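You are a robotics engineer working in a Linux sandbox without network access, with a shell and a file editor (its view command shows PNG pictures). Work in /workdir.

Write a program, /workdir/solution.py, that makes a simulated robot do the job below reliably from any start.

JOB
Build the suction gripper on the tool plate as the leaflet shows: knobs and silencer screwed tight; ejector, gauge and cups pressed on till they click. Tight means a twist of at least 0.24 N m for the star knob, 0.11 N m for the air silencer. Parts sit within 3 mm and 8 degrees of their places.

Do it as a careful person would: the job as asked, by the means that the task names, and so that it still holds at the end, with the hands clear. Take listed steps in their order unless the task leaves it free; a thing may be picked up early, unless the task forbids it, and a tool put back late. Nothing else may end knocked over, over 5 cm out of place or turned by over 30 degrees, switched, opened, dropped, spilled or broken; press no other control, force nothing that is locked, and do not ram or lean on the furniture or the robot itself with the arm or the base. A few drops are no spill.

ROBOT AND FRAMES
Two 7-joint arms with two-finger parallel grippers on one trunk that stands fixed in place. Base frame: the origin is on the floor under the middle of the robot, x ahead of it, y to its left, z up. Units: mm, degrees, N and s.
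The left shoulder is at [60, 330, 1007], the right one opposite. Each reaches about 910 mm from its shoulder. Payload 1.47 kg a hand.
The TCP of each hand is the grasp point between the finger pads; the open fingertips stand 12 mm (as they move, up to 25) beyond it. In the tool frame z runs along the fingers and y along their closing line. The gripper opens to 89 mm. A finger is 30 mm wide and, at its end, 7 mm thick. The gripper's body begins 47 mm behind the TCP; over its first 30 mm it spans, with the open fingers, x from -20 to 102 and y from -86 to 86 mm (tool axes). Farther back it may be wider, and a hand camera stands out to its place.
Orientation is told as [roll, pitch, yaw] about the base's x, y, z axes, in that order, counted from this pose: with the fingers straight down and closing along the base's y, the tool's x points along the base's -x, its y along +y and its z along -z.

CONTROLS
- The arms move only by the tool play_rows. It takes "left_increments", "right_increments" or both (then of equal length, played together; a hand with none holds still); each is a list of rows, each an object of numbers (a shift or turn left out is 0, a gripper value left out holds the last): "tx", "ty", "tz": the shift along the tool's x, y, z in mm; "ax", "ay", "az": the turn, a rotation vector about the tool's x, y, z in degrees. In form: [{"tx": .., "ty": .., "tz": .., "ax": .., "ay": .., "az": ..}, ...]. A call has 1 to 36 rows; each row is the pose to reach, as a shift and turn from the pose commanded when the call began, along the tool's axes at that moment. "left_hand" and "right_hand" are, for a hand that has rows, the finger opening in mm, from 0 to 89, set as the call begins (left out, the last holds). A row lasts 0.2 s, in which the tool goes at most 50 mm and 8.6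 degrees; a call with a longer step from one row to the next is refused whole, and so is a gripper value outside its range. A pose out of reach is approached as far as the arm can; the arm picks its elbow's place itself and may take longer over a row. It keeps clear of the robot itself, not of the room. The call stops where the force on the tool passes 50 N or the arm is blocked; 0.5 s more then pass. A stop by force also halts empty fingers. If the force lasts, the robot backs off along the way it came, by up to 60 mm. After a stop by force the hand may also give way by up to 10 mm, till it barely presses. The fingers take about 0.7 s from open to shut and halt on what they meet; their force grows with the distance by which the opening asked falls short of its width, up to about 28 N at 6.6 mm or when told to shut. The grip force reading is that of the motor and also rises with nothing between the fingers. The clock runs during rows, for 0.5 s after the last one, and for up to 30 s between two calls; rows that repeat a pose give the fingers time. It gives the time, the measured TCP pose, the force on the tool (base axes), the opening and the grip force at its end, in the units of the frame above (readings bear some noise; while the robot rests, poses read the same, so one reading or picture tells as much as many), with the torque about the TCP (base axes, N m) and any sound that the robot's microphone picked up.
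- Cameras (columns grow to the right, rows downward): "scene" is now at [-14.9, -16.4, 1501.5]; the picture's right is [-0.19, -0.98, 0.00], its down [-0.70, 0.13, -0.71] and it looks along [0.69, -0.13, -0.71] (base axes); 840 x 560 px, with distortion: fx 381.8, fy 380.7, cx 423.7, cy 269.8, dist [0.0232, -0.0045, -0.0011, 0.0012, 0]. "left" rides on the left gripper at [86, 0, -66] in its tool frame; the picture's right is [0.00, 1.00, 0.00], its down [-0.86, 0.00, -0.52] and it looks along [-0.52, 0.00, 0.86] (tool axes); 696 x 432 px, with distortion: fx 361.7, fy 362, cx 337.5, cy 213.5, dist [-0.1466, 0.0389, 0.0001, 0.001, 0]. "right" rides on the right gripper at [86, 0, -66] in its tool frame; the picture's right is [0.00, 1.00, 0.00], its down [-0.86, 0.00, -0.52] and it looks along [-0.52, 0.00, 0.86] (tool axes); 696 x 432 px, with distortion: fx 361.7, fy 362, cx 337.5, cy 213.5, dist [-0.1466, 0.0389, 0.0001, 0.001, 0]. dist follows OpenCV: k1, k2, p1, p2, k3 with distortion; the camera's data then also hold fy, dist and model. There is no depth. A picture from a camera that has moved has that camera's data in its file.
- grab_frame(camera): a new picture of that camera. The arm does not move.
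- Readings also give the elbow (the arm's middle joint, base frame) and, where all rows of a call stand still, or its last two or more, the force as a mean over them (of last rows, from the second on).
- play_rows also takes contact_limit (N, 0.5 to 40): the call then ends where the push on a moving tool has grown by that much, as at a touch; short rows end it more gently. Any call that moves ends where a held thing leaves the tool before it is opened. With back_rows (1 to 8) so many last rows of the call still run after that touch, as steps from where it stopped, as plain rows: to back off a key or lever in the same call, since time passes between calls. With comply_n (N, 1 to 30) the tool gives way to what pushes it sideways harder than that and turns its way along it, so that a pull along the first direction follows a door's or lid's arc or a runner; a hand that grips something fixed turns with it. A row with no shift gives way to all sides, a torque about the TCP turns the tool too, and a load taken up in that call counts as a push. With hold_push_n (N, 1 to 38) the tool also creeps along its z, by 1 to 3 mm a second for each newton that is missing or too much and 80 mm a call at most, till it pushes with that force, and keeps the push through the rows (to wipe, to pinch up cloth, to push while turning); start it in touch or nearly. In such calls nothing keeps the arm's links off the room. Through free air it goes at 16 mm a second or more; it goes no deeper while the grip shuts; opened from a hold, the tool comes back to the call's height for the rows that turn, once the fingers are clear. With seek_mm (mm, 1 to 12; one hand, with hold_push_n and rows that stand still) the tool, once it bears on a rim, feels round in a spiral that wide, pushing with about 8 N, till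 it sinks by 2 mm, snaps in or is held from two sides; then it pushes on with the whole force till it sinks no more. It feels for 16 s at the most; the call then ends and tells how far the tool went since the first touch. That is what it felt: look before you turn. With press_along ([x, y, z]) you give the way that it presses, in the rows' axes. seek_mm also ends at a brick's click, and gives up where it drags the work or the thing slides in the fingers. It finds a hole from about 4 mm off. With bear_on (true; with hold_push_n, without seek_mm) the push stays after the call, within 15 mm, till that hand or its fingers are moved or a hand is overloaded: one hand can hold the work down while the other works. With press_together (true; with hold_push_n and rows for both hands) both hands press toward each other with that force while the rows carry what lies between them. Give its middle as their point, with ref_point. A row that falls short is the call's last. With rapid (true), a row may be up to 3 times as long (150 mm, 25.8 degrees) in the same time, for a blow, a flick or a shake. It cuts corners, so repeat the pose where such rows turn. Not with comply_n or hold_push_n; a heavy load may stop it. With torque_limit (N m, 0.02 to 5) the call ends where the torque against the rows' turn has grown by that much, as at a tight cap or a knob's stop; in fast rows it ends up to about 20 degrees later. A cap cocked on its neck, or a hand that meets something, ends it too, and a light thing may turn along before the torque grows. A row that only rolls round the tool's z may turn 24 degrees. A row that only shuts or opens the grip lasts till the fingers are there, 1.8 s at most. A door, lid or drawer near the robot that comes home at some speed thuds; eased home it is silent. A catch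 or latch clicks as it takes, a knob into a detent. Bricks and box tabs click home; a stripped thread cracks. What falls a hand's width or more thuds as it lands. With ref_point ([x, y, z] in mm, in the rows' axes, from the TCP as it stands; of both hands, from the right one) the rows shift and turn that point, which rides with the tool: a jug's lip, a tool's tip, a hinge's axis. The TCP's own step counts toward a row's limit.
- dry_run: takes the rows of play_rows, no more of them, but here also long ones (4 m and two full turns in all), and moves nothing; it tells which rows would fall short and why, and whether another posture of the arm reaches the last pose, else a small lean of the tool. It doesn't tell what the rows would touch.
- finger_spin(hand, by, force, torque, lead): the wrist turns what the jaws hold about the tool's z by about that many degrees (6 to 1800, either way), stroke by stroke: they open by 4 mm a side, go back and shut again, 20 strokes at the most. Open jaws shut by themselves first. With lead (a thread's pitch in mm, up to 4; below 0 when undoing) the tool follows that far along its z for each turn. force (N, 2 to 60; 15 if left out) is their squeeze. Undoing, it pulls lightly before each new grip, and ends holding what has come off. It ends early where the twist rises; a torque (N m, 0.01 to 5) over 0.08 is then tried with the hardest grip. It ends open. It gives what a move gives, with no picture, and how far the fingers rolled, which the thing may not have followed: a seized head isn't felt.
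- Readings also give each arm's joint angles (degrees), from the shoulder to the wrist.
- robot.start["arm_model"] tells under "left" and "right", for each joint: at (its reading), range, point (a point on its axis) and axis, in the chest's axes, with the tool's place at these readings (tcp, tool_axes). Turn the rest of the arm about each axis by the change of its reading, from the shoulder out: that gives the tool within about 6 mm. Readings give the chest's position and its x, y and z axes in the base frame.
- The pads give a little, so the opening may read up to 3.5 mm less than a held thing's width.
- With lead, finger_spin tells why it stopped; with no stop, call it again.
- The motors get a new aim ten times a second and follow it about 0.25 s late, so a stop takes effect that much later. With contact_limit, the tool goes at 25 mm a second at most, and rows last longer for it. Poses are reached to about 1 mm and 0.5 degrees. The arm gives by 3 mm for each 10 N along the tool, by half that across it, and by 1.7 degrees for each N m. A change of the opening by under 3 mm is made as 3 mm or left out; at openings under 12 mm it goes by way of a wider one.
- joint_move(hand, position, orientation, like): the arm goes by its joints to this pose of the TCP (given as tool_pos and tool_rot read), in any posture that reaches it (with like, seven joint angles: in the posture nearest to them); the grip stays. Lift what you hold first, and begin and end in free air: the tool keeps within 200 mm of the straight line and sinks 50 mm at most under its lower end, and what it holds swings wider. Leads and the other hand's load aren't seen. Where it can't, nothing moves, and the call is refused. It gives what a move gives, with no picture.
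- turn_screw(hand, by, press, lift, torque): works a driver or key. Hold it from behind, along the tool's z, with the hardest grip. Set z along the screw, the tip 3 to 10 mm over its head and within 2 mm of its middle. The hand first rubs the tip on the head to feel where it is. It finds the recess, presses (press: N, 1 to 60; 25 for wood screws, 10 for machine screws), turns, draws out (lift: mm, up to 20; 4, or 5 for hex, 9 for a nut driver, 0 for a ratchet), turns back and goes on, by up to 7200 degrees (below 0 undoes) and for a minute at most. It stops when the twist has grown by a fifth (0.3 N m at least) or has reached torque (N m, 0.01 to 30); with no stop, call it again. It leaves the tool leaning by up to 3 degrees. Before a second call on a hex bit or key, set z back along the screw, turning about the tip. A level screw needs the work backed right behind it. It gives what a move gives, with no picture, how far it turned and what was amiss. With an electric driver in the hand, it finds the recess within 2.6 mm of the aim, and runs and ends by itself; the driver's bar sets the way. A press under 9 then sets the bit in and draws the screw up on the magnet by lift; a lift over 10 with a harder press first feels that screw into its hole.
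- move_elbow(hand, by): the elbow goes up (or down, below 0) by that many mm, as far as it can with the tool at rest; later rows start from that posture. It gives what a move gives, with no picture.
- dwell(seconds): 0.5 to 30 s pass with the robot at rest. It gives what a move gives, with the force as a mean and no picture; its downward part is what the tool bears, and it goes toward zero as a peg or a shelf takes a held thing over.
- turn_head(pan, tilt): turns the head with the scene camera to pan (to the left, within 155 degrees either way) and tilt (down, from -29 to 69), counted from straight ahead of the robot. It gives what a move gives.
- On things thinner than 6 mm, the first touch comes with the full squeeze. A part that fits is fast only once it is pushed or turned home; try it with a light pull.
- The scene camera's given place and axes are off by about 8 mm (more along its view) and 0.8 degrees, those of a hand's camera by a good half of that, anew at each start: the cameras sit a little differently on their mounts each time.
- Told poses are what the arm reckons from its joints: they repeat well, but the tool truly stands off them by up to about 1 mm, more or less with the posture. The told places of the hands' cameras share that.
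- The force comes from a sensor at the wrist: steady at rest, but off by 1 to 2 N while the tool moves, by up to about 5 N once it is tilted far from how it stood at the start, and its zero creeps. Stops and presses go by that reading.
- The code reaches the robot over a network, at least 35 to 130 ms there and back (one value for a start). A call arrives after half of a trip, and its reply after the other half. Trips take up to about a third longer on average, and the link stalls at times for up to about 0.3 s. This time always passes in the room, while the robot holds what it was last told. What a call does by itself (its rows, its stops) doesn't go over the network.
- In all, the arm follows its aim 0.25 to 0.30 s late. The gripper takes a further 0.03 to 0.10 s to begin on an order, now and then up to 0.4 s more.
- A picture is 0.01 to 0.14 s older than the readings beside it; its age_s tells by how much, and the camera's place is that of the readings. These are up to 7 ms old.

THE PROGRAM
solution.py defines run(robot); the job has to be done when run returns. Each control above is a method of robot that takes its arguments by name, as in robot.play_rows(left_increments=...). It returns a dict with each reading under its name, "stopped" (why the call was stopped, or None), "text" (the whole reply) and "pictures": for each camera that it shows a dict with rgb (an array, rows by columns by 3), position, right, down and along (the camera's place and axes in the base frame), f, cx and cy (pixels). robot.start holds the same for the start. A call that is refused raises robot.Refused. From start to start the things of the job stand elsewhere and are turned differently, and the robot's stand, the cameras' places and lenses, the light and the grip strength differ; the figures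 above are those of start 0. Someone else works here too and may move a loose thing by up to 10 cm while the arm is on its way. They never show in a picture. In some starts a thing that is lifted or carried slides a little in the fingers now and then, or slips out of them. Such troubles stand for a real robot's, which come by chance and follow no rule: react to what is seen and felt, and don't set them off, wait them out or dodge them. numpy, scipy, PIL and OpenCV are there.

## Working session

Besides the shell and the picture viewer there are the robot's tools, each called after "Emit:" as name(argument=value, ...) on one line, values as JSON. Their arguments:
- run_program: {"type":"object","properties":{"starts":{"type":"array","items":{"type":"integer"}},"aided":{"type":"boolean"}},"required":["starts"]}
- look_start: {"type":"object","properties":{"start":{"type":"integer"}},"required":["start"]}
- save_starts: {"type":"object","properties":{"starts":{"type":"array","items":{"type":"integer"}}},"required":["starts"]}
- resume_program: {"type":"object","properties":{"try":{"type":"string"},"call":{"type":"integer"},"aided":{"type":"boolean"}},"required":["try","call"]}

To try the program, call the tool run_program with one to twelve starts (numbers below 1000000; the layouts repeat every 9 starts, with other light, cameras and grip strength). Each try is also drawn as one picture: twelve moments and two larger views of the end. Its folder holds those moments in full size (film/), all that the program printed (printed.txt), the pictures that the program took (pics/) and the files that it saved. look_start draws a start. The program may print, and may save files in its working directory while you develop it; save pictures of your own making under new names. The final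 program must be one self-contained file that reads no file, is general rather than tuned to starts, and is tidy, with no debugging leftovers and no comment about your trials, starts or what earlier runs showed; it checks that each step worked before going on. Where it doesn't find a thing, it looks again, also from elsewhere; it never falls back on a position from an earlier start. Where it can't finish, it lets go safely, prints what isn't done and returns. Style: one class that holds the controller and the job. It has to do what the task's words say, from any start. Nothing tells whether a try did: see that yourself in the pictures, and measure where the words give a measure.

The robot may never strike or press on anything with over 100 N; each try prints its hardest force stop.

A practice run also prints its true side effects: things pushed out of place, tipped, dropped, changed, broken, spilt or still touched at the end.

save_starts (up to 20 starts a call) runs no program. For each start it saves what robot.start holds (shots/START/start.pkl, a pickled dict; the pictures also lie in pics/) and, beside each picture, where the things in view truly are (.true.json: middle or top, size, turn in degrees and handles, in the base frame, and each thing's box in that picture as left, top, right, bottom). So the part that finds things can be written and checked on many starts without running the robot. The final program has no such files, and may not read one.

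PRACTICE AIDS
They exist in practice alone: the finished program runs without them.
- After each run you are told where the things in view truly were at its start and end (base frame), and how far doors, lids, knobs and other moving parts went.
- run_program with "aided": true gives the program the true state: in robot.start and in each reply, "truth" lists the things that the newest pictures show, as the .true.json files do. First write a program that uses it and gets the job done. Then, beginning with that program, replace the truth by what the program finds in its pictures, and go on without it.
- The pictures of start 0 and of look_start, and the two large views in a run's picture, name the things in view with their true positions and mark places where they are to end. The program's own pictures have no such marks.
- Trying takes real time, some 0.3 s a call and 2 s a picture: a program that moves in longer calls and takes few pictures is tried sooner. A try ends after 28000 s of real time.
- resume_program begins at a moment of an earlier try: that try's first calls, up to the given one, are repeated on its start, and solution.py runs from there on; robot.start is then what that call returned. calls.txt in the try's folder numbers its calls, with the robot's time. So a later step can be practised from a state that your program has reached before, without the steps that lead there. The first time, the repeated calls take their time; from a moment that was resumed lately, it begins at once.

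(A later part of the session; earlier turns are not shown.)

```bash
cd /workdir && cat src/c_vision.py
```

```text
    # ---------------------------------------------------------------- seeing

    def look(self):
        """Takes a picture with the working hand's camera."""
        shot = self.robot.grab_frame(camera=self.hand)["pictures"][self.hand]
        return self.make_view(self.hand, shot, self.tool(), self.gap())

    @staticmethod
    def make_view(hand, shot, tool, gap):
        image = shot["rgb"].astype(np.float32)
        pixels = image[::4, ::4].reshape(-1, 3)
        grey = pixels.mean(axis=1)
        plain = (grey > 0.6 * np.percentile(grey, 70)) & (np.ptp(pixels, axis=1) < 0.35 * grey)
        image /= np.median(pixels[plain] if plain.sum() > 100 else pixels, axis=0) + 1e-3
        small = cv2.resize(image, None, fx=0.125, fy=0.125, interpolation=cv2.INTER_AREA)
        grey, level = small.mean(axis=2), 1.0
        for low, high in ((0.6, 1.35), (0.75, 1.12)):
            plain = ((np.ptp(small, axis=2) < 0.08 * grey) & (grey > low * level) & (grey < high * level)) * 1.0
            level = (gaussian_filter(grey * plain, 6) + 0.01) / (gaussian_filter(plain, 6) + 0.01)
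        image /= cv2.resize(level, image.shape[1::-1])[..., None]
        matrix = np.array([[shot["f"], 0, shot["cx"]], [0, shot.get("fy", shot["f"]), shot["cy"]], [0, 0, 1.0]])
        return SimpleNamespace(hand=hand, image=image, matrix=matrix, tool=tool, gap=gap, scores={},
                               lens=np.array(shot.get("dist", [0] * 5), float))

    @staticmethod
    def score(view, paint):
        if paint not in view.scores:
            view.scores[paint] = PAINTS[paint][0](*np.moveaxis(view.image, 2, 0), view.image.mean(axis=2))
        return view.scores[paint]

    def camera(self, view):
        return chain(view.tool, self.mount[view.hand])

    @staticmethod
    def flatten(camera, points):
        """Where points appear to an ideal pinhole camera."""
        local = (points - camera[0]) @ camera[1]
        return local[:, :2] / np.maximum(local[:, 2:], 5.0)

    @staticmethod
    def pixels(view, flat):
        k1, k2, p1, p2, k3 = view.lens
        x, y = flat.T
        r2 = x * x + y * y
        gain = 1 + np.minimum(r2, 2.5) * (k1 + np.minimum(r2, 2.5) * (k2 + r2 * k3))
        bent = np.c_[x * gain + 2 * p1 * x * y + p2 * (r2 + 2 * x * x),
                     y * gain + p1 * (r2 + 2 * y * y) + 2 * p2 * x * y]
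        return bent * np.diag(view.matrix)[:2] + view.matrix[:2, 2]

    def in_frame(self, view, point):
        flat = self.flatten(self.camera(view), point[None])
        share = self.pixels(view, flat) / view.image.shape[1::-1]
        return np.linalg.norm(flat) < 1.3 and np.all(np.abs(share - 0.5) < 0.47)

    def on_level(self, view, pixels, height):
        """Where the rays through some pixels meet a level plane."""
        flat = cv2.undistortPointsIter(np.array(pixels, float).reshape(-1, 1, 2), view.matrix, view.lens,
                                       None, None, (cv2.TERM_CRITERIA_COUNT, 20, 0)).reshape(-1, 2)
        origin, axes = self.camera(view)
        rays = np.c_[flat, np.ones(len(flat))] @ axes.T
        return origin + rays * ((height - origin[2]) / np.minimum(rays[:, 2], -0.05))[:, None]

    def cover(self, view, pieces, margin):
        """A mask of the pixels that convex pieces (in the base frame) cover."""
        mask = np.zeros(view.image.shape[:2], np.uint8)
        for piece in pieces:
            hull = cv2.convexHull(self.flatten(self.camera(view), piece).astype(np.float32))[:, 0]
            steps = np.linspace(0, 1, 6, endpoint=False)[:, None]
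            rim = (hull[:, None] + steps * (np.roll(hull, -1, axis=0) - hull)[:, None]).reshape(-1, 2)
            cv2.fillPoly(mask, [np.clip(self.pixels(view, rim), -5000, 5000).round().astype(np.int32)], 1)
        return cv2.dilate(mask, np.ones((2 * margin + 1,) * 2, np.uint8)) > 0

    def blind(self, view, others=(), level=0.0):
        """The pixels hidden by the fingers and by what stands over a level of other things, given as (name, pose)."""
        fingers = [placed(view.tool, box(*bounds.T) * (1, side, 1))
                   for bounds in hand_boxes(view.gap)[:4] for side in (1, -1)]
        pieces = [placed(pose, points) for name, pose in others for points in SOLIDS[name]]
        return self.cover(view, fingers + [piece for piece in pieces if piece[:, 2].max() > level + 3], 2)

    def outline(self, view, model, pose):
        """Samples on a model's edges: model points, their pixels, outward normals and paints."""
        camera = self.camera(view)
        flats = [self.flatten(camera, placed(pose, points)) for points, _, _ in model]
        orders = [cv2.convexHull(flat.astype(np.float32), returnPoints=False)[:, 0] for flat in flats]
        hulls = [flat[order] for flat, order in zip(flats, orders)]
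        sides = [np.roll(hull, -1, axis=0) - hull for hull in hulls]
        lengths = [np.linalg.norm(side, axis=1) + 1e-12 for side in sides]
        outward = [side[:, ::-1] * (1, -1) / length[:, None] for side, length in zip(sides, lengths)]
        focal = view.matrix[0, 0]
        samples = []
        for index, (points, paint, role) in enumerate(model):
            sight = camera[0] - placed(pose, points[0])
            facing = sight @ pose[1][:, 2] / np.linalg.norm(sight) * {"mark": 1, "sole": -1}.get(role, 0)
            if paint is None or role in ("mark", "sole") and facing < 0.3:
                continue
            ends = np.cumsum(lengths[index])
            count = int(np.clip(ends[-1] * focal / 3, 12, 240))
            along = (np.arange(count) + 0.5) / count * ends[-1]
            edge = np.searchsorted(ends, along)
            share = (1 - (ends[edge] - along) / lengths[index][edge])[:, None]
            first, second = points[orders[index]][edge], points[np.roll(orders[index], -1)][edge]
            spots = first + share * (second - first)
            flat = self.flatten(camera, placed(pose, spots))
            shown = np.ones(count, bool)
            for other, (_, _, other_role) in enumerate(model):
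                if other != index and (other_role == "screen" or other_role == "body" and not facing):
                    outside = ((flat[:, None] - hulls[other]) * outward[other]).sum(axis=2).max(axis=1)
                    shown &= outside * focal > (2.0 if other_role == "screen" else 0.3)
            at = self.pixels(view, flat)
            normal = outward[index][edge]
            tangent = self.pixels(view, flat + 1e-3 * normal[:, ::-1] * (-1, 1)) - at
            normal = tangent[:, ::-1] * (1, -1) / np.linalg.norm(tangent, axis=1)[:, None]
            samples.append((spots[shown], at[shown], normal[shown], paint))
        return samples

    def edges(self, view, model, pose, blind, reach):
        """Finds the picture's edge within reach pixels of each visible sample of a model."""
        height, width = blind.shape

        def visible(at):
            column, row = at.round().astype(int).T
            inside = (column > 3) & (column < width - 4) & (row > 3) & (row < height - 4)
            return inside & ~blind[np.clip(row, 0, height - 1), np.clip(column, 0, width - 1)]

        steps = np.arange(-reach - 1, reach + 1.01, 0.5)
        found, total = [np.zeros((0, 7))], 0
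        for spots, at, normal, paint in self.outline(view, model, pose):
            keep = visible(at) & (np.linalg.norm(spots[:, :2], axis=1) < 130)
            spots, at, normal = spots[keep], at[keep], normal[keep]
            total += len(at)
            if not len(at):
                continue
            line = at[:, None] + steps[:, None] * normal[:, None]
            across = (normal[:, ::-1] * (-1, 1))[:, None]
            profile = np.mean([map_coordinates(self.score(view, paint), np.moveaxis(line + k * across, 2, 0)[::-1],
                                               order=1, mode="nearest") for k in (-1, 0, 1)], axis=0)
            fall = gaussian_filter1d(profile[:, :-2] - profile[:, 2:], 1.0, axis=1)
            peak = 1 + np.argmax(fall[:, 1:-1] * (1 - 0.3 * (steps[2:-2] / reach) ** 2), axis=1)
            before, top, after = (fall[np.arange(len(at)), peak + k] for k in (-1, 0, 1))
            offset = steps[peak + 1] + np.clip(0.25 * (before - after) / np.minimum(before - 2 * top + after, -1e-9),
                                               -0.5, 0.5)
            edge = at + offset[:, None] * normal
            good = (top > 0.03) & (np.abs(offset) < reach) & visible(edge)
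            found.append(np.c_[spots, edge, normal][good])
        return np.vstack(found), total

    def misfit(self, view, camera, pose, found):
        at = self.pixels(view, self.flatten(camera, placed(pose, found[:, :3])))
        return ((at - found[:, 3:5]) * found[:, 5:]).sum(axis=1)

    @staticmethod
    def solve(residual, start, slack, scale):
        """Robust Gauss-Newton fit; slack holds the prior deviation of each unknown (0: fixed)."""
        free = np.flatnonzero(slack)
        values = np.array(start, float)
        for _ in range(4):
            errors = residual(values)
            slopes = np.array([(residual(values + 0.01 * np.eye(len(values))[k]) - errors) / 0.01 for k in free]).T
            weights = 1 / (1 + (errors / scale) ** 2) ** 2
            prior = np.asarray(slack, float)[free] ** -2
            normal = slopes.T @ (weights[:, None] * slopes) + np.diag(prior)
            values[free] -= np.linalg.solve(normal, slopes.T @ (weights * errors) + prior * values[free])
        return values

    def fit(self, view, model, guess, slack, blind, reach=8):
        """Fits a model's pose to a picture; slack is (x, y, z, roll, pitch, yaw) in level axes along its x.

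        The result holds the pose, the share of its visible outline that lies on an edge in the
        picture (support), a finer measure of the same (closeness) and the number of visible samples.
        """
        camera, axes = self.camera(view), turn(yaw_of(guess) * UP)

        def moved(values):
            return guess[0] + axes @ values[:3], turn(axes @ values[3:]) @ guess[1]

        values = np.zeros(6)
        for span in [span for span in (24, 16, 12, 8, 5, 3) if span <= reach] + [2.5]:
            found, total = self.edges(view, model, moved(values), blind, span)
            if len(found) < 8:
                return SimpleNamespace(pose=guess, support=0.0, seen=total, found=found, closeness=0.0)
            values = self.solve(lambda v: self.misfit(view, camera, moved(v), found), values, slack, span / 2)
        errors = np.abs(self.misfit(view, camera, moved(values), found))
        return SimpleNamespace(pose=moved(values), support=np.sum(errors < 1.2) / total, seen=total, found=found,
                               closeness=np.exp(-errors ** 2).sum() / total)

    def painted(self, view, paint):
        return cv2.GaussianBlur(self.score(view, paint), (0, 0), 1.0) > PAINTS[paint][1]

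    def patches(self, view, paint, blind):
        """Contours of the patches of one paint, each with a flag for being partly hidden."""
        blind = blind.copy()
        blind[:2], blind[-2:], blind[:, :2], blind[:, -2:] = True, True, True, True
        mask = (self.painted(view, paint) & ~blind).astype(np.uint8)
        near = cv2.dilate(blind.astype(np.uint8), np.ones((3, 3), np.uint8))
        contours = cv2.findContours(mask, cv2.RETR_LIST, cv2.CHAIN_APPROX_NONE)[0]
        return [(contour[:, 0], bool(near[contour[:, 0, 1], contour[:, 0, 0]].any()))
                for contour in contours if cv2.contourArea(contour, oriented=True) < -40]

    @staticmethod
    def rectangle(points):
        """Middle, length, width and bearing of the smallest rectangle round level points."""
        middle, (first, second), angle = cv2.minAreaRect(points[:, :2].astype(np.float32))
        return np.array(middle), max(first, second), min(first, second), angle + (90 if second > first else 0)

    def paint_at(self, view, paint, points):
        at = self.pixels(view, self.flatten(self.camera(view), np.atleast_2d(points)))
        return map_coordinates(self.score(view, paint), at.T[::-1], order=1, mode="constant")

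    def spot_plate(self, view):
        """The tool plate in a picture, by its black frame and red mark; None if it isn't there."""
        origin = self.camera(view)[0]
        blind, best = self.blind(view), None
        for contour, cut in self.patches(view, "dark", blind):
            middle, length, width, angle = self.rectangle(self.on_level(view, contour, origin[2] - 100))
            if cut or not 2.2 < length / max(width, 1e-3) < 3.2 or not 15 < length < 130:
                continue
            top = origin + (np.r_[middle, origin[2] - 100] - origin) * 97.5 / length
            for yaw in (angle - 90, angle + 90):
                guess = upright(top - UP * FRAME_HEIGHT / 2, yaw)
                if self.paint_at(view, "red", placed(guess, [0, -57, 0]))[0] > 0.2:
                    fit = self.fit(view, MODELS["plate"], guess, (10, 10, 10, 0.5, 0.5, 5), blind)
                    if fit.support > (best.support if best else 0.55):
                        best = fit
        return best

    def fit_loose(self, view, name, guess, blind):
        """Fits a part that rests somewhere."""
        guesses = [guess]
        if name in self.tumbled and (180 in FALLS[name].rolls if plumb(guess) else round(tilt_of(guess)) == 90):
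            guesses.append(chain(guess, (PARTS[name].height * UP, turn([180, 0, 0]))))
        if name == "knob" and plumb(guess):
            guesses = [chain(each, upright([0, 0, 0], yaw)) for each in guesses for yaw in (0, 13, 26, 39)]
        if name == "arm":    # its long edges fit however far it is slid along them
            guesses = [chain(guess, upright([along, 0, 0])) for along in sorted(range(-105, 106, 7), key=abs)]
        slack = (8, 8, 0, 0, 0, 0 if plumb(guess) and PARTS[name].round and name != "knob" else 10)
        fits = [self.fit(view, (MODELS if standing(each) else FALLEN_MODELS)[name], each, slack, blind)
                for each in guesses]
        best = max(fits, key=self.evidence)
        if name == "gauge" and standing(best.pose):
            if self.paint_at(view, "yellow", placed(best.pose, rings((7.5, 26)))).mean() > 0.1:
                return fits[-1 if standing(guess) else 0]    # its brass stem points up
            best.pose = self.read_needle(view, best.pose)
        return best

    def match(self, view, model, paint, pose, mask, bounds):
        """Slides a model's silhouette over a box in a mask of its paint; returns the best score and pixel shift."""
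        camera = self.camera(view)
        pieces = sorted([(placed(pose, points), shade) for points, shade, _ in model],
                        key=lambda piece: -np.linalg.norm(piece[0].mean(axis=0) - camera[0]))
        shapes = [self.pixels(view, self.flatten(camera, points)).round().astype(np.int32) for points, _ in pieces]
        painted = np.vstack([shape for shape, (_, shade) in zip(shapes, pieces) if shade == paint])
        corner, size = painted.min(axis=0) - 4, np.ptp(painted, axis=0) + 9
        if size.max() > 900:
            return 0.0, np.zeros(2)
        labels = np.zeros(size[::-1], np.uint8)
        for shape, (_, shade) in zip(shapes, pieces):
            cv2.fillConvexPoly(labels, cv2.convexHull(shape - corner), {paint: 1, None: 2, "pit": 2}.get(shade, 0))
        inside = labels == 1
        ring = (cv2.dilate(inside.astype(np.uint8), np.ones((9, 9), np.uint8)) > 0) & (labels == 0)
        weights = inside / max(inside.sum(), 40) - 0.6 * ring / max(ring.sum(), 1)
        first, extent = np.array(bounds[:2]) - size // 2, np.array(bounds[2:]) + size
        window = cv2.warpAffine(mask, np.c_[np.eye(2), -first], extent.tolist(), borderValue=HIDDEN)
        _, score, _, best = cv2.minMaxLoc(cv2.matchTemplate(window, weights.astype(np.float32), cv2.TM_CCORR))
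        return score, first + best - corner

    def guesses(self, view, contour, mask, name, level, fallen):
        """The poses in which a standing, or a fallen, part might make some of a patch: (score, name, pose)."""
        part = PARTS[name]
        paint, model = (FALLS[name].paint, FALLEN_MODELS[name]) if fallen else (part.paint, MODELS[name])
        model = [(points, paint if shade == "vivid" else shade, role) for points, shade, role in model]
        painted = np.vstack([points for points, shade, _ in model if shade == paint])
        anchor = (painted.min(axis=0) + painted.max(axis=0)) / 2
        for roll in FALLS[name].rolls if fallen else (0,):
            lying = resting(name, turn([roll, 0, 0]), anchor, np.zeros(3), level)
            height = placed(lying, anchor)[2]
            middle, length, _, angle = self.rectangle(self.on_level(view, contour, height))
            if length < 0.3 * np.ptp(painted, axis=0).max() or not self.within_reach(np.r_[middle, level]):
                continue
            if level > self.bench and np.any(np.abs(placed(inverse(self.plate), np.r_[middle, 0])[:2]) > (100, 78)):
                continue
            at = self.pixels(view, self.flatten(self.camera(view), np.r_[middle, height][None]))
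            yaws = (angle, angle + 180) if not part.round else range(0, 360, 20) if roll % 180 else (0,)
            for yaw in yaws[:1] if name == "arm" else yaws:
                pose = chain(upright(np.r_[middle, 0], yaw), lying)
                score, shift = self.match(view, model, paint, pose, mask, cv2.boundingRect(contour))
                yield score, name, shifted(pose, self.on_level(view, at + shift, height)[0] - np.r_[middle, height])

    def identify(self, view, contour, paint, kinds, level, blind):
        """The part that best explains a patch of one paint, as (name, pose); None if none does."""
        mask = np.where(blind, HIDDEN, self.painted(view, paint)).astype(np.float32)
        guesses = sorted([guess for name, fallen in kinds
                          for guess in self.guesses(view, contour, mask, name, level, fallen)],
                         key=lambda guess: -guess[0])
        tried, fits = Counter(), []
        for score, name, guess in guesses:
            tried[name, round(tilt_of(guess))] += 1
            if score > max(0.5, guesses[0][0] - 0.25) and tried[name, round(tilt_of(guess))] <= 4:
                fits.append((name, self.fit_loose(view, name, guess, blind)))
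        fits = [(name, fit) for name, fit in fits
                if fit.seen >= 20 and self.convincing(name, fit) and self.stands_out(view, name, fit.pose, blind)]
        name, fit = max(fits, key=lambda pair: self.evidence(pair[1]), default=(None, None))
        return fit and (name, fit.pose)

    def spot(self, view, names, level, known):
        """The parts of some kinds that rest on a level and aren't known yet, as (name, pose)."""
        found, blind = [], self.blind(view, known, level) if names else None
        for paint in PAINTS:
            kinds = [(name, False) for name in names if PARTS[name].paint == paint]
            kinds += [(name, True) for name in names if FALLS[name].paint == paint and name in self.tumbled]
            for contour, _ in self.patches(view, paint, blind) if kinds else ():
                for _ in range(3):
                    hit = self.identify(view, contour, paint, kinds, level, blind)
                    if hit:
                        found.append(hit)
                        blind = blind | self.blind(view, [hit], level)
                    if not hit or blind[contour[:, 1], contour[:, 0]].mean() > 0.75:
                        break
        return found

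    @staticmethod
    def evidence(fit):
        return (fit.closeness - 0.4) * fit.seen

    @staticmethod
    def convincing(name, fit):
        return fit.seen >= 15 and fit.support > (0.65 if standing(fit.pose) and name != "spring" else 0.55)

    def stands_out(self, view, name, pose, blind):
        """Whether it is mostly plain ground that shows round a part, and not the leaflet's warmer paper."""
        pieces = [placed(pose, points) for points in SOLIDS[name]]
        ring = self.cover(view, pieces, 12) & ~self.cover(view, pieces, 3) & ~blind
        return (np.sum(self.painted(view, "odd") & ring) < 0.27 * ring.sum()
                and (bottom_of(name, pose) > self.bench + 10 or np.median(self.score(view, "red")[ring]) < 0.025))

    def read_needle(self, view, pose):
        """The gauge's pose, turned so that its x runs along the red needle."""
        def redness(yaw):
            return self.paint_at(view, "red", placed(upright(pose[0], yaw), box(range(5, 14), (0,), (26,)))).sum()

        return upright(pose[0], max(range(-180, 180, 2), key=redness))

    def calibrate(self, sightings, height=None):
        """Finds the camera's true mount and the plate's pose from several views; returns the misfit in pixels."""
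        start = upright(np.mean([fit.pose[0] for _, fit in sightings], axis=0), yaw_of(sightings[0][1].pose))
        start = at_height(start, height or start[0][2])

        def unpack(values):
            return (chain(start, upright(values[:3], values[3])),
                    chain(NOMINAL_MOUNT, (values[4:7], turn(values[7:]))))

        def residual(values):
            plate, mount = unpack(values)
            return np.concatenate([self.misfit(view, chain(view.tool, mount), plate, fit.found)
                                   for view, fit in sightings])

        values = np.zeros(10)
        for scale in (30, 5, 1):
            values = self.solve(residual, values, (30, 30, 0 if height else 30, 5, 3, 3, 4, 0.2, 0.2, 0.2), scale)
        self.plates[self.hand], self.mount[self.hand] = unpack(values)
        return float(np.median(np.abs(residual(values))))
```

```bash
cd /workdir && cat src/d_plan.py src/e_find.py
```

```text
    # ---------------------------------------------------------------- planning

    @staticmethod
    def stretch(hand, tool):
        """How far the wrist is from the shoulder at a tool pose."""
        axis = tool[1][:, 2]
        back = SHOULDER[hand] - (tool[0] - WRIST_BACK * axis)
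        along = back @ axis
        return np.hypot(np.sqrt(np.abs((back ** 2).sum(axis=-1) - along ** 2)) - WRIST_OFFSET, along)

    def reaches(self, hand, tool, limit=EASY_REACH):
        """Whether a hand can take a tool pose; with the fingers straight down it can turn much farther."""
        inward, outward = (150, 150) if tilt_of(tool) > 168 else (105, 60)
        return -inward < SIDE[hand] * wrap(heading_of(tool)) < outward and self.stretch(hand, tool) < limit

    def hand_for(self, point):
        return "left" if point[1] > self.plate[0][1] else "right"

    def within_reach(self, point):
        return (np.linalg.norm((point - SHOULDER[self.hand_for(point)])[:2]) < 905
                and abs(point[1] - self.plate[0][1]) < BENCH_ASIDE)

    @staticmethod
    def awkwardness(hand, point, heading):
        return abs(wrap(heading - bearing(point - SHOULDER[hand]))) / 30

    @staticmethod
    def obstacles(things, near):
        """The points on some things round a place, and one far below it."""
        points = cloud(things)
        return np.vstack([points[np.linalg.norm(points[:, :2] - near[:2], axis=1) < 260], near - 500 * UP])

    def headroom(self, tool, gap, points):
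        """The least height of the TCP at which the hand and its load pass well over some points."""
        points = points[np.linalg.norm(points[:, :2] - tool[0][:2], axis=1) < 280]
        bodies = [(tool, low * (1, 0, 1) - high * (0, 1, 0), high) for low, high in hand_boxes(gap)]
        least = self.bench + 100
        if self.load:
            pose, shape = chain(tool, self.load.grip), SKELETONS[self.load.name]
            bodies.append((shifted(pose, -SAG * UP), shape.min(axis=0), shape.max(axis=0)))
            least = self.bench + MARGIN + SAG + tool[0][2] - bottom_of(self.load.name, pose)
        for (origin, axes), low, high in bodies:
            local, down = (points - origin) @ axes, -axes[2] + 1e-9
            first, second = (low - MARGIN - local) / down, (high + MARGIN - local) / down
            enter, leave = np.minimum(first, second).max(axis=1), np.maximum(first, second).min(axis=1)
            least = max(least, tool[0][2] + leave[enter < leave].max(initial=-np.inf))
        return least

    @staticmethod
    def clearance(tool, gap, points):
        """The least distance from the hand to some points."""
        local = ((points - tool[0]) @ tool[1]).astype(np.float32)
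        x, y, z = local[:, 0], np.abs(local[:, 1]), local[:, 2]
        return min(np.max([low[0] - x, x - high[0], low[1] - y, y - high[1], low[2] - z, z - high[2]], axis=0).min()
                   for low, high in hand_boxes(gap))

    @staticmethod
    def part_clearance(name, pose, points):
        """The least distance from a part to some points."""
        local, size = (points - pose[0]) @ pose[1], SKELETONS[name].max(axis=0)
        aside = (np.linalg.norm(local[:, :2], axis=1) - PARTS[name].width / 2 if PARTS[name].round
                 else (np.abs(local[:, :2]) - size[:2]).max(axis=1))
        return float(np.max([aside, -local[:, 2], local[:, 2] - PARTS[name].height], axis=0).min())

    @staticmethod
    def grip_pose(name, pose, heading, tilt):
        """The tool pose that has a standing part just ahead of the fingers' lowest corner."""
        part = PARTS[name]
        rotation = lean(heading, tilt)
        corner = pose[0] + part.low * UP - turn(heading * UP) @ [2, 0, 0]
        return corner - rotation @ [-15, 0, fingertip(part.width)], rotation

    def hold(self, hand, name, poses, rotation, stem, width):
        """The tool pose within reach that has most of a stem between the pads and keeps the hand off the ground
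        in all poses of the part; None if there is none."""
        tip, points = fingertip(width), placed(poses[0], stem)
        middle = points.mean(axis=0)
        spots = box(range(-22, 23, 2), (0,), tip - np.arange(-10, 24, 1.5))
        inside = (points - middle) @ rotation + spots[:, None]
        depth = np.clip(np.minimum(15 - np.abs(inside[..., 0]), tip - inside[..., 2]), 0, 6).mean(axis=1)
        origins = middle - spots @ rotation.T
        corners = np.vstack([box(*(bounds * (1, 0, 1)).T) for bounds in hand_boxes(width)[[0, 4, 5]]])
        corners = placed(inverse(poses[0]), origins[:, None] + corners @ rotation.T)
        lowest = [placed(pose, corners)[..., 2].min(axis=1) - bottom_of(name, pose) for pose in poses]
        free = (np.min(lowest, axis=0) > 1.5) & (self.stretch(hand, (origins, rotation)) < FULL_REACH)
        if not PARTS[name].round and width == FALLS[name].width:
            free &= corners[..., 2].min(axis=1) > FALLS[name].span[0]
        best = np.argmax(free * (depth - 0.01 * np.linalg.norm(spots - (tip - 12) * UP, axis=1)))
        return (origins[best], rotation) if free[best] and depth[best] > 0.9 else None

    @staticmethod
    def headings(name, pose):
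        """The headings at which the fingers close across a part whose axis is plumb."""
        if not PARTS[name].round:
            return wrap(yaw_of(pose) + np.array([0, 180]))
        return wrap(yaw_of(pose) + 90 + np.arange(14) * 180 / 7) if name == "knob" else np.arange(-180, 180, 10)

    def tilts_for(self, hand, name, place):
        """The tilts of a hand with which it can work a part at its place."""
        swings = (-STROKE / 2, STROKE / 2) if name in THREADS else (0,) if PARTS[name].round else ()
        outward = bearing(place[0] - SHOULDER[hand])
        return [tilt for tilt in PARTS[name].tilts
                if all(self.reaches(hand, self.grip_pose(name, shifted(place, 20 * UP), outward + swing, tilt))
                       for swing in swings)]

    def takings(self, hand, name, pose, place):
        """The ways to take a standing part so that it can be put on its place: (cost, tool, width, poses)."""
        part, points = PARTS[name], cloud(self.assembly())
        for heading, tilt in product(self.headings(name, pose), self.tilts_for(hand, name, place)):
            cost = abs(tilt - part.tilts[0]) / 5
            if name in ("ejector", "gauge"):    # these have to face one way
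                there = self.grip_pose(name, place, heading + yaw_of(place) - yaw_of(pose), tilt)
                if not self.reaches(hand, there):
                    continue
                cost += max(3 - self.clearance(there, part.width + PLAY, points), 0)
            yield cost, self.grip_pose(name, pose, heading, tilt), part.width, [pose]

    def stems(self, name, pose):
        """The ways to close the fingers across a part's axis: (heading, points between the pads, width)."""
        fall = FALLS[name]
        headings = self.headings(name, pose) if plumb(pose) else wrap(yaw_of(pose) + np.array([-90, 90]))
        return [(heading, box((x,), (0,), np.linspace(*fall.span, 7)), fall.width)
                for x in fall.stems for heading in headings]

    def tippings(self, hand, name, pose):
        """The ways to turn a fallen part upright where it is, or from its head to its side."""
        middle, level = PARTS[name].height / 2 * UP, bottom_of(name, pose)
        for heading, stem, width in self.stems(name, pose):
            if not self.reaches(hand, (pose[0], lean(heading, -5)), FULL_REACH):
                continue
            axis = lean(heading, 0)[:, 1]
            needed = np.degrees(np.arctan2(np.cross(pose[1][:, 2], UP) @ axis, pose[1][2, 2]))
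            for angle in (needed,) if abs(needed) < 135 and name not in ("bush", "spring") else (90, -90):
                poses = [resting(name, turn(share * angle * axis) @ pose[1], middle, placed(pose, middle), level)
                         for share in np.linspace(0, 1, 7)]
                for mean in (20, 30, 40):
                    tool = self.hold(hand, name, poses, lean(heading, mean - angle / 2), stem, width)
                    if tool:
                        yield abs(mean - 25) / 5, tool, width, poses

    def liftings(self, hand, name, pose):
        """The ways to take a part in any position, only to put it down elsewhere.

        The fingers may also come askew and turn the part square as they shut.
        """
        part, tilts = PARTS[name], (0, 15, 30) if name == "arm" and standing(pose) else (0, 15, 30, 45, 60, 70)
        liked = 0 if name == "ejector" and standing(pose) else 30    # it may have to be turned right round
        across = box((0,), np.linspace(-0.3, 0.3, 7) * part.width, (part.height / 2,))
        if standing(pose) and not part.round:
            grips = [(heading, box((0,), (0,), np.linspace(2, part.height, 7)), part.width)
                     for heading in self.headings(name, pose)]
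        else:
            grips = self.stems(name, pose) if part.round else []
        if abs(tilt_of(pose) - 90) < 5:
            grips += [(yaw_of(pose) + flip, across, part.height) for flip in (0, 180)]
        for skew in (0,) if part.round and plumb(pose) else (0, 20, -20, 40, -40):
            square = about(pose, middle_of(name, pose), skew)
            for (heading, stem, width), tilt in product(grips, tilts):
                if self.reaches(hand, (pose[0], lean(heading + skew, tilt)), FULL_REACH + 45):
                    tool = self.hold(hand, name, [square], lean(heading + skew, tilt), stem, width)
                    if tool:
                        span = 2 * np.abs(placed(chain(inverse(tool), pose), SKELETONS[name])[:, 1]).max()
                        opening = np.clip(span, width, min(width + 0.8 * abs(skew), 80))
                        yield abs(tilt - liked) / 15 + abs(skew) / 4, tool, opening, [square]

    def draggings(self, hand, name, pose):
        """The ways to take a long part by one stem and draw it back or aside over the bench."""
        for (heading, stem, width), tilt in product(self.stems(name, pose), (15, 30, 45)):
            tool = self.hold(hand, name, [pose], lean(heading, tilt), stem, width)
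            for aside in (45, 0, 90):
                poses = [shifted(pose, turn(-SIDE[hand] * aside * UP) @ [-far, 0, 0]) for far in range(0, 61, 10)]
                if tool and placed(inverse(self.plate), poses[-1][0])[0] > SPOTS[:, 0].min():
                    yield abs(aside - 45) / 15, tool, width, poses

    def roomiest(self, hand, name, options, points):
        """The best of some ways to take a part among some obstacles; None if the hand reaches none."""
        ranked, best = [], None
        for cost, tool, width, poses in options:
            tools = [chain(pose, chain(inverse(poses[0]), tool)) for pose in poses]
            if all(self.reaches(hand, shifted(each, rise * UP), FULL_REACH) for each in tools for rise in (0, 70)):
                cost += self.awkwardness(hand, tool[0], heading_of(tool))
                cost += max(max(self.stretch(hand, each) for each in tools) - EASY_REACH, 0) / 2
                cost += 10 * sum(apart(tool, old) < 20 and np.linalg.norm(turn_between(old[1], tool[1])) < 18
                                 for old in self.balked)
                ranked += [(cost, tools, width, poses, UP), (cost + 2, tools, width, poses, -tool[1][:, 2])]
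        for cost, tools, width, poses, way in sorted(ranked, key=lambda option: option[0]):
            if best and best.merit >= ROOM - cost:
                break
            shifts = [15 * way, 35 * way, 60 * way, 60 * way + 30 * UP]
            stops = tools[::2] + [shifted(tools[0], shift) for shift in shifts]
            stops += [shifted(tools[-1], rise * UP) for rise in (25, 50) if poses[1:]]
            room = min([self.clearance(stop, width + PLAY, points) for stop in stops]
                       + [self.part_clearance(name, pose, points) + 4
                          for pose in poses[2::2] or [shifted(poses[0], shift) for shift in shifts]])
            merit = min(room, ROOM) + 3 * min(room - 4, 0) - cost
            if best is None or merit > best.merit:
                best = SimpleNamespace(hand=hand, tool=tools[0], width=width, poses=poses, way=way, room=room,
                                       merit=merit)
        return best

    def plan_next(self, name, pose, place, things):
        """The best way to take a standing part for its place, or to tip a fallen one, among some things."""
        middle = middle_of(name, pose)
        hand = self.hand_for(middle)
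        options = self.takings(hand, name, pose, place) if standing(pose) else self.tippings(hand, name, pose)
        plan = self.roomiest(hand, name, options, self.obstacles(things, middle))
        if plan:
            plan.purpose = "take" if standing(pose) else "tip"
        return plan

    def plan_by(self, ways, thing, things):
        """The best of the ways of one sort to get hold of a part among some things."""
        middle = middle_of(thing.name, thing.pose)
        hand = self.hand_for(middle)
        return self.roomiest(hand, thing.name, ways(hand, thing.name, thing.pose), self.obstacles(things, middle))

    def plan_shift(self, thing, place, lane=()):
        """The best way to take a part that is wanted at a place in order to put it down on a better spot first.

        That spot has to leave room for the open hand at the tool poses of the lane.
        """
        plan = self.plan_by(self.liftings, thing, self.assembly() + self.stock(but=thing))
        if plan:
            plan.purpose, plan.place, plan.lane, plan.merit = "shift", place, lane, plan.merit - 12
        return plan

    def plan_drag(self, thing, things):
        """The best way to draw an arm over the bench whose middle is too far off, or too hemmed in, to take."""
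        plan = self.plan_by(self.draggings, thing, things)
        if plan:
            plan.purpose, plan.merit = "drag", plan.merit - 20
        return plan

    def plan(self, thing, place):
        """What is best done next with a part that is wanted at a place; None if nothing can be."""
        things = self.assembly() + self.stock(but=thing)
        plans = [self.plan_next(thing.name, thing.pose, place, things)]
        if not any(plan and plan.room >= 4 for plan in plans):
            plans.append(self.plan_shift(thing, place))
        if thing.name == "arm" and not any(plan and plan.room >= 1 for plan in plans):
            plans.append(self.plan_drag(thing, things))
        return max((plan for plan in plans if plan and plan.room > -6), key=lambda plan: plan.merit, default=None)

    def plan_clearing(self, thing, plan):
        """The pose on the bare bench to which a part is best shifted; None if there is none."""
        spots = [spot for spot in placed(self.plate, SPOTS[self.bare & (SIDE[self.hand] * SPOTS[:, 1] > 0)])
                 if all(self.clearance(stop, 60, spot + rings((25, 0), (25, 40))) > 5 for stop in plan.lane)]
        name, held, middle = thing.name, plan.poses[0], middle_of(thing.name, thing.pose)
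        things = self.assembly(STEPS[:3] + self.fitted[3:]) + self.stock(but=thing)
        points, best = cloud(things), SimpleNamespace(merit=-np.inf, pose=None)

        def openness(spot):
            return (min(np.linalg.norm(points[:, :2] - spot[:2], axis=1).min(), 100)
                    - 0.1 * np.linalg.norm((spot - middle)[:2]) - 0.2 * (spot[0] - SHOULDER[self.hand][0]))

        for spot in sorted(spots, key=openness, reverse=True)[:16]:
            near = self.obstacles(things, spot)
            for heading in SIDE[self.hand] * np.array([0, -30, 30, -60, 55, -90, 130, -130]):
                rotation = turn((heading - heading_of(plan.tool)) * UP) @ held[1]
                pose = resting(name, rotation, PARTS[name].height / 2 * UP, spot, self.bench)
                tool = chain(pose, chain(inverse(held), plan.tool))
                if apart(pose, held) < 30 and np.linalg.norm(turn_between(held[1], rotation)) < 25:
                    continue
                if not self.reaches(self.hand, tool) or self.part_clearance(name, pose, near) < 8 or min(
                        self.clearance(shifted(tool, rise * UP), plan.width + PLAY, near) for rise in (0, 30, 60)) < 5:
                    continue
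                following = self.plan_next(name, pose, plan.place, things)
                merit = following.merit if following else -50
                if merit > best.merit:
                    best = SimpleNamespace(merit=merit, pose=pose)
                if merit > ROOM - 4:
                    return pose
        return best.pose

    def plan_place(self, name, grip, place):
        """The pose in which a part that is held with some grip is best put on its place."""
        hand, offset = self.hand, -heading_of(inverse(grip))
        if name in THREADS:
            yaws = [self.first_heading(place) + offset]
        elif name in ("ejector", "gauge", "arm"):
            yaws = [yaw_of(place)] + [yaw_of(place) + 180] * (name == "arm")
        else:
            yaws = np.arange(-180, 180, 10) + offset
        points, options = self.obstacles(self.assembly() + self.stock(), place[0]), []
        for yaw in yaws:
            tool = chain(upright(place[0], yaw), inverse(grip))
            if self.reaches(hand, tool, EASY_REACH + 6):
                room = min(self.clearance(shifted(tool, rise * UP), PARTS[name].width + PLAY, points)
                           for rise in (0, 20, 40))
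                options.append((min(room, ROOM) - self.awkwardness(hand, place[0], yaw - offset), yaw))
        if not options:
            raise Trouble(f"the {name} can't be brought to its place")
        return upright(place[0], max(options)[1])

    def first_heading(self, place):
        """The heading at which the working hand begins a screwing stroke."""
        return bearing(place[0] - SHOULDER[self.hand]) + STROKE / 2

    # ---------------------------------------------------------------- finding

    def find_plate(self):
        """Looks for the tool plate, then views it from several sides; returns those sightings and their misfit."""
        side = SIDE[self.hand]
        for x, y in ((650, 110), (650, -40), (520, 110), (650, 260), (760, 160), (520, -40)):
            self.go((np.array([x, y * side, 990.0]), lean(-20 * side, 31)), rest=2)
            view = self.look()
            first = self.spot_plate(view)
            if first is None:
                continue
            sightings = [(view, first)]
            for offset, heading, tilt in (((-70, 0, 95), 0, 35), ((-10, 20, 115), -80, 45), ((-90, 0, 115), -25, 15),
                                          ((-40, 0, 115), -25, 50), ((-40, 50, 140), -40, 35)):
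                pose = first.pose[0] + np.multiply(offset, (1, side, 1)), lean(heading * side, tilt)
                if len(sightings) < 5 and self.reaches(self.hand, pose):
                    self.go(pose, rest=2)
                    view = self.look()
                    fit = self.spot_plate(view)
                    sightings += [(view, fit)] * bool(fit)
            misfit = self.calibrate(sightings) if len(sightings) >= 3 else np.inf
            if misfit < 1:
                return sightings, misfit
        raise Impasse("the tool plate was not found")

    def notice(self, view):
        """Brings the list of loose parts, and the map of the bare bench, up to date with a picture."""
        unclear = []
        for thing in list(self.loose):
            middle = middle_of(thing.name, thing.pose)
            if self.in_frame(view, middle):
                blind = self.blind(view, self.assembly() + self.stock(but=thing), bottom_of(thing.name, thing.pose))
                fit, sight = self.fit_loose(view, thing.name, thing.pose, blind), self.camera(view)[0] - middle
                if self.convincing(thing.name, fit):
                    thing.pose = fit.pose
                elif fit.seen >= 15 and np.linalg.norm(sight[:2]) < 0.85 * sight[2]:
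                    self.forget(thing)
                    unclear += [thing] * int(fit.support > 0.45)
        for level, names in ((self.bench, set(PARTS)), (self.plate[0][2], self.tumbled)):
            found = self.spot(view, sorted(names & set(self.missing())), level, self.assembly() + self.stock())
            self.loose += [Thing(name, pose) for name, pose in found]
        self.loose += [thing for thing in unclear if self.missing()[thing.name]
                       and all(apart(thing.pose, pose) > 30 for name, pose in self.stock() if name == thing.name)]
        shades = [self.paint_at(view, "bright", placed(self.plate, SPOTS + aside)) for aside in rings((25, 0))[::6]]
        self.bare |= np.abs(np.array(shades) - 1).max(axis=0) < 0.12

    def forget(self, thing):
        self.loose.remove(thing)
        self.clue = middle_of(thing.name, thing.pose)

    def doubted(self, thing):
        """Whether a part is seen just where one like it has been tried for in vain."""
        return any(name == thing.name and apart(pose, thing.pose) < 20 and standing(pose) == standing(thing.pose)
                   for name, pose in self.misses)

    def missing(self):
        """How many parts of each kind are neither put on, nor held, nor seen lying about beyond doubt."""
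        known = [thing.name for thing in self.loose if not self.doubted(thing)] + [name for name, _ in self.fitted]
        return Counter(name for name, _ in STEPS) - Counter(known + ([self.load.name] if self.load else []))

    def view_of(self, point, distance):
        """A picture of a point from as straight above as the hand can reach."""
        position, axes = self.mount[self.hand]
        for tilt in (33, 45, 57):
            rotation = lean(bearing(point - SHOULDER[self.hand]), tilt)
            tool = point - rotation @ (position + distance * axes[:, 2]), rotation
            if self.reaches(self.hand, tool):
                break
        self.travel(tool, gap=89, land=False)
        return self.look()

    def survey(self, lookout):
        ahead, outward, up, inward, tilt = lookout
        pose = self.plate[0] + (ahead, outward * SIDE[self.hand], up), lean(-inward * SIDE[self.hand], tilt)
        if self.reaches(self.hand, pose):
            with suppress(OutOfReach):
                self.travel(pose, gap=89, land=False)
                self.notice(self.look())

    def look_for_missing(self):
        """Looks where a part that is unaccounted for has last been."""
        if self.missing() - self.written_off and self.clue is not None:
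            clue = np.r_[self.clue[:2], self.bench]
            self.use(self.hand_for(clue))
            self.notice(self.view_of(clue, 290))

    def take_stock(self):
        """Searches the bench till all parts are accounted for, or there is nowhere left to look from."""
        self.look_for_missing()
        for lookouts in (NEAR_LOOKOUTS, FAR_LOOKOUTS):
            for hand in sorted(SIDE, key=self.hand.__ne__):
                for lookout in lookouts:
                    if not self.missing() - self.written_off:
                        return
                    self.tumbled |= set(self.missing())
                    self.use(hand)
                    self.survey(lookout)
        self.written_off = self.missing()

    def measure(self, view, place):
        """Where a place on the plate truly is, as a picture shows the plate, ejector and arms round it."""
        model = [(placed(chain(inverse(place), pose), points), paint, role) for name, pose in self.assembly()
                 if name == "plate" or not PARTS[name].round for points, paint, role in MODELS[name]]
        others = [(name, pose) for name, pose in self.assembly()[1:] if PARTS[name].round] + self.stock()
        if self.load:
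            others.append((self.load.name, chain(view.tool, self.load.grip)))
        blind = self.blind(view, others, self.plate[0][2])
        near = self.fit(view, model, place, (1.5, 1.5, 1, 0, 0, 0.5), blind, 3)
        far = max((self.fit(view, model, place, (3, 3, 2, 0, 0, 1), blind, reach) for reach in (8, 12)),
                  key=self.evidence)
        fit = far if self.evidence(far) > self.evidence(near) + 15 else near
        trusted = fit.seen >= 40 and fit.support > 0.6 and apart(fit.pose, place) < min(2 + fit.seen / 35, 8)
        return at_height(fit.pose, place[0][2]) if trusted else place

    def locate_arm(self):
        """The pose on the plate of the arm put on last: exactly that of a set of pins if it is seated there."""
        view = self.view_of(placed(self.plate, self.fitted[-1][1][0] * (1, 1, 0) - (60, 0, 0)), 270)
        blind = self.blind(view, self.assembly()[1:-1], self.plate[0][2] + EJECTOR_TOP)
        seats = [spot for name, spot in STEPS[len(self.fitted) - 1:] if name == "arm"]
        model = MODELS["arm"] + [(box((-115, 115), (-15,), (0, ARM_TOP)), None, "screen")]    # hides the shaded side
        fit = max((self.fit(view, model, chain(self.plate, shifted(seat, (0, aside, rise))), (3, 3, 6, 0, 3, 3), blind)
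                   for seat, aside, rise in product(seats, (0, PIN_Y, -PIN_Y), (0, 12, 24))), key=self.evidence)
        if fit.support < 0.6:
            self.fitted.pop()
            raise Trouble("the arm is not on its pins")
        pose = chain(inverse(self.plate), fit.pose)
        pose = next((seat for seat in seats if apart(seat, pose) < 3 and pose[0][2] < 4 and tilt_of(pose) < 3), pose)
        self.fitted[-1] = ("arm", pose)
        return pose
```

```bash
cd /workdir && cat src/f_carry.py
```

```text
    # ---------------------------------------------------------------- taking and bringing

    def fetch(self, name, place):
        """Finds a part of one kind and picks it up, after standing it up or moving it clear if need be."""
        for attempt in range(14):
            if not any(thing.name == name for thing in self.loose):
                self.written_off.pop(name, None)
            self.take_stock()
            plans = {thing: self.plan(thing, place) for thing in self.loose if thing.name == name}
            urgency = 0.3 if name == "arm" else 0.0    # an arm near the plate is hard to get at once the other is on
            thing = max(filter(plans.get, plans), default=None, key=lambda each: (
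                not self.doubted(each), plans[each].merit - urgency * apart(each.pose, self.plate)))
            if attempt < 5 and (thing is None or plans[thing].room < 1) and any(map(self.unblock, plans)):
                continue
            if thing is None:
                if all(map(self.doubted, plans)):
                    break
                self.misses += [(name, each.pose) for each in plans]
            elif self.handle(thing, plans[thing], lambda: self.plan(thing, place)):
                return
        raise Impasse(f"no {name} was found that could be picked up")

    def hemmed_in(self, thing):
        """Whether the assembly will have grown too near to a small part by the time that it is wanted."""
        if not PARTS[thing.name].round or apart(thing.pose, self.plate) > 220:
            return False
        last = max(index for index, (name, _) in enumerate(STEPS) if name == thing.name)
        *things, (_, place) = self.assembly(STEPS[:last + 1])
        later = self.plan_next(thing.name, thing.pose, place, things)
        return not later or later.room < 3

    def make_room(self):
        """Moves away the parts that would be hard to get at later, save those that have twice been tried for."""
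        self.take_stock()
        for _ in range(6):
            if not any(sum(apart(tool, thing.pose) < 40 for tool in self.balked) < 2 and self.hemmed_in(thing)
                       and (self.move_aside(thing) or self.unblock(thing)) for thing in self.loose):
                return

    def unblock(self, thing):
        """Moves away a loose part that keeps the hand from another one; tells whether there was one to move."""
        plan = self.plan_by(self.liftings, thing, self.assembly())
        lane = [shifted(plan.tool, back * plan.way) for back in (0, 30, 60)] if plan and plan.room > -6 else []
        return any(self.move_aside(other, lane) for other in self.loose if other is not thing and any(
            self.clearance(stop, plan.width + PLAY, cloud([(other.name, other.pose)])) < 3 for stop in lane))

    def move_aside(self, thing, lane=()):
        """Puts a part down on a spot with more room; tells whether there was a way to try that."""
        place = chain(self.plate, dict(STEPS)[thing.name])
        plan = self.plan_shift(thing, place, lane)
        if not plan or plan.room < -1.5:
            return False
        self.handle(thing, plan, lambda: self.plan_shift(thing, place, lane))
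        self.take_stock()
        return True

    def handle(self, thing, plan, replan):
        """Has a close look at a part and carries out the plan for it; tells whether it is now held."""
        self.use(plan.hand)
        try:
            self.travel(shifted(plan.tool, 60 * plan.way + 25 * UP), gap=89, land=False)
            self.notice(self.look())
            fresh = replan() if thing in self.loose else None
            if fresh is None or fresh.hand != self.hand:
                self.misses += [(thing.name, thing.pose)] * (fresh is None)
                return False
            plan = fresh
            goal = self.plan_clearing(thing, plan) if plan.purpose == "shift" else thing.pose
            held = goal is not None and self.pick_up(thing, plan)
        except OutOfReach:
            held = False
        if not held:
            self.balked.append(plan.tool)
            self.misses += [(thing.name, thing.pose)] * (thing not in self.loose)
            self.tumbled.add(thing.name)
            return False
        if plan.purpose in ("tip", "drag"):
            tool = chain(inverse(plan.poses[0]), self.here)
            self.go(*[shifted(chain(pose, tool), 3 * UP) for pose in plan.poses], rest=0)
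            self.put_down(UP)
            return False
        if plan.purpose == "take":
            self.check_load(self.look())
        if plan.way[2] < 1:
            self.go(shifted(self.here, 60 * plan.way))
        if plan.purpose == "shift":
            self.set_down(goal, UP)
        return plan.purpose == "take"

    def pick_up(self, thing, plan):
        """Approaches a part, looking again on the way, and takes hold of it; tells whether that worked."""
        name, expected = thing.name, thing.pose
        above = shifted(plan.tool, 60 * plan.way)
        grip = chain(inverse(plan.poses[0]), plan.tool)
        self.travel(above, gap=plan.width + PLAY, sequel=[chain(pose, grip) for pose in plan.poses])
        self.settle(shifted(plan.tool, 45 * plan.way))
        self.notice(self.look())
        middle = middle_of(name, expected)
        shift = middle_of(name, thing.pose) - middle
        if thing in self.loose and np.linalg.norm(shift) < 4 and standing(thing.pose) == standing(expected):
            angle = 0 if PARTS[name].round and plumb(expected) else wrap(yaw_of(thing.pose) - yaw_of(expected))
            plan.poses = [shifted(about(pose, middle, angle), shift) for pose in plan.poses]
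            self.go(shifted(about(self.here, middle, angle), shift))
            exact = plan.purpose == "take"
            if self.grasp(name, thing.pose if exact else plan.poses[0], plan.width, plan.way, exact):
                self.forget(thing)
                return True
        self.go(above)
        return False

    def grasp(self, name, pose, width, way, exact):
        """Goes in from 45 mm away and shuts the fingers on a part; backs off if it isn't there."""
        start = self.here
        if self.feel(-45 * way, limit=6, step=6):
            self.go(shifted(self.here, 1.5 * way))
        if np.linalg.norm(self.here[0] - start[0]) > (41 if exact else 36):
            self.set_gap(0)
            if (width - SQUASH.get(name, 0) - 3.5 if exact else 0.3 * width) < self.gap() < width + 2.5:
                if exact and name == "cup":
                    pose = upright(pose[0], heading_of(self.here))
                grip = chain(inverse(self.tool()), pose)
                grip = (grip[0] * (1, 0, 1), grip[1]) if exact else grip
                self.load = SimpleNamespace(name=name, grip=grip, gap=self.gap(), home=pose, way=way, bias=None)
                return True
            self.set_gap(width + PLAY)
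        self.go(start)
        return False

    def check_load(self, view):
        """Measures how the part lies in the fingers; a large one also shows whether it has slid down."""
        load, part = self.load, PARTS[self.load.name]
        if self.gap() < load.gap - 4:
            raise self.slipped()
        model, pose, blind = MODELS[part.name], chain(view.tool, load.grip), self.blind(view)
        if part.name == "cup":
            model = [(rings((24, 39.5)) * (1, min(1, (self.gap() + 3.6) / 48), 1), "black", "body")]
        swing = 3 if part.name == "knob" else 0 if part.round else 1
        if part.width >= 28:
            fit = max((self.fit(view, model, shifted(pose, -drop * UP), (2, 2, 4, 0, 0, swing), blind, 5)
                       for drop in range(0, min(part.height, 21), 5)), key=lambda fit: fit.closeness)
            sag = (pose[0] - fit.pose[0])[2]
            if load.bias is None:
                load.bias = np.clip(sag, -1.5, 1.5)
            elif fit.support > 0.6 and sag - load.bias > 1.8:
                pose = shifted(fit.pose, load.bias * UP)
        fit = self.fit(view, model, pose, (2, 2, 0, 0, 0, swing), blind, 5)
        load.grip = chain(inverse(view.tool), fit.pose if fit.support > 0.6 else pose)
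        if fit.support < 0.25:
            raise Trouble(f"the {part.name} has shifted in the fingers")
        return fit

    def bring(self, place):
        """Carries the held part to just over its place; returns that place as seen from there."""
        part, grip = PARTS[self.load.name], self.load.grip
        rim = (part.rim - part.seat) * UP
        place = self.plan_place(part.name, grip, place)
        tool = chain(place, inverse(grip))
        stroke = [about(tool, place[0], -STROKE)] if part.name in THREADS else []
        self.travel(shifted(tool, rim + (MARGIN + SAG) * UP), sequel=[tool] + stroke)
        view = self.look()
        self.check_load(view)
        place = self.measure(view, place)
        tool = shifted(chain(place, inverse(self.load.grip)), rim + (4 if part.width >= 28 else 8) * UP)
        if self.feel(tool[0] - self.here[0], limit=6, step=5):
            raise Trouble(f"the {part.name} has slid down in the fingers")
        self.settle(tool)
        return place

    def let_go(self, way=UP):
        """Opens the fingers a little and draws back."""
        self.clue = chain(self.tool(), self.load.grip)[0] if self.load else self.clue
        self.set_gap(min(self.gap() + SQUASH.get(self.load and self.load.name, 0) + PLAY + 1, 89))
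        self.load = None
        self.go(shifted(self.here, 50 * way))

    def put_down(self, way, depth=20.0):
        """Lowers the held part till it rests on something, and lets go of it."""
        for reach in (depth, 10) if self.load else ():
            self.feel(-reach * UP, limit=5)
        self.let_go(way)

    def set_down(self, pose, way):
        tool = chain(pose, inverse(self.load.grip))
        over = shifted(tool, (MARGIN + SAG) * UP)
        self.travel(shifted(over, 60 * (way[2] < 1) * way), sequel=[tool])
        self.feel(over[0] - self.here[0], limit=6, step=6)
        self.put_down(way, MARGIN + SAG + 10)
```

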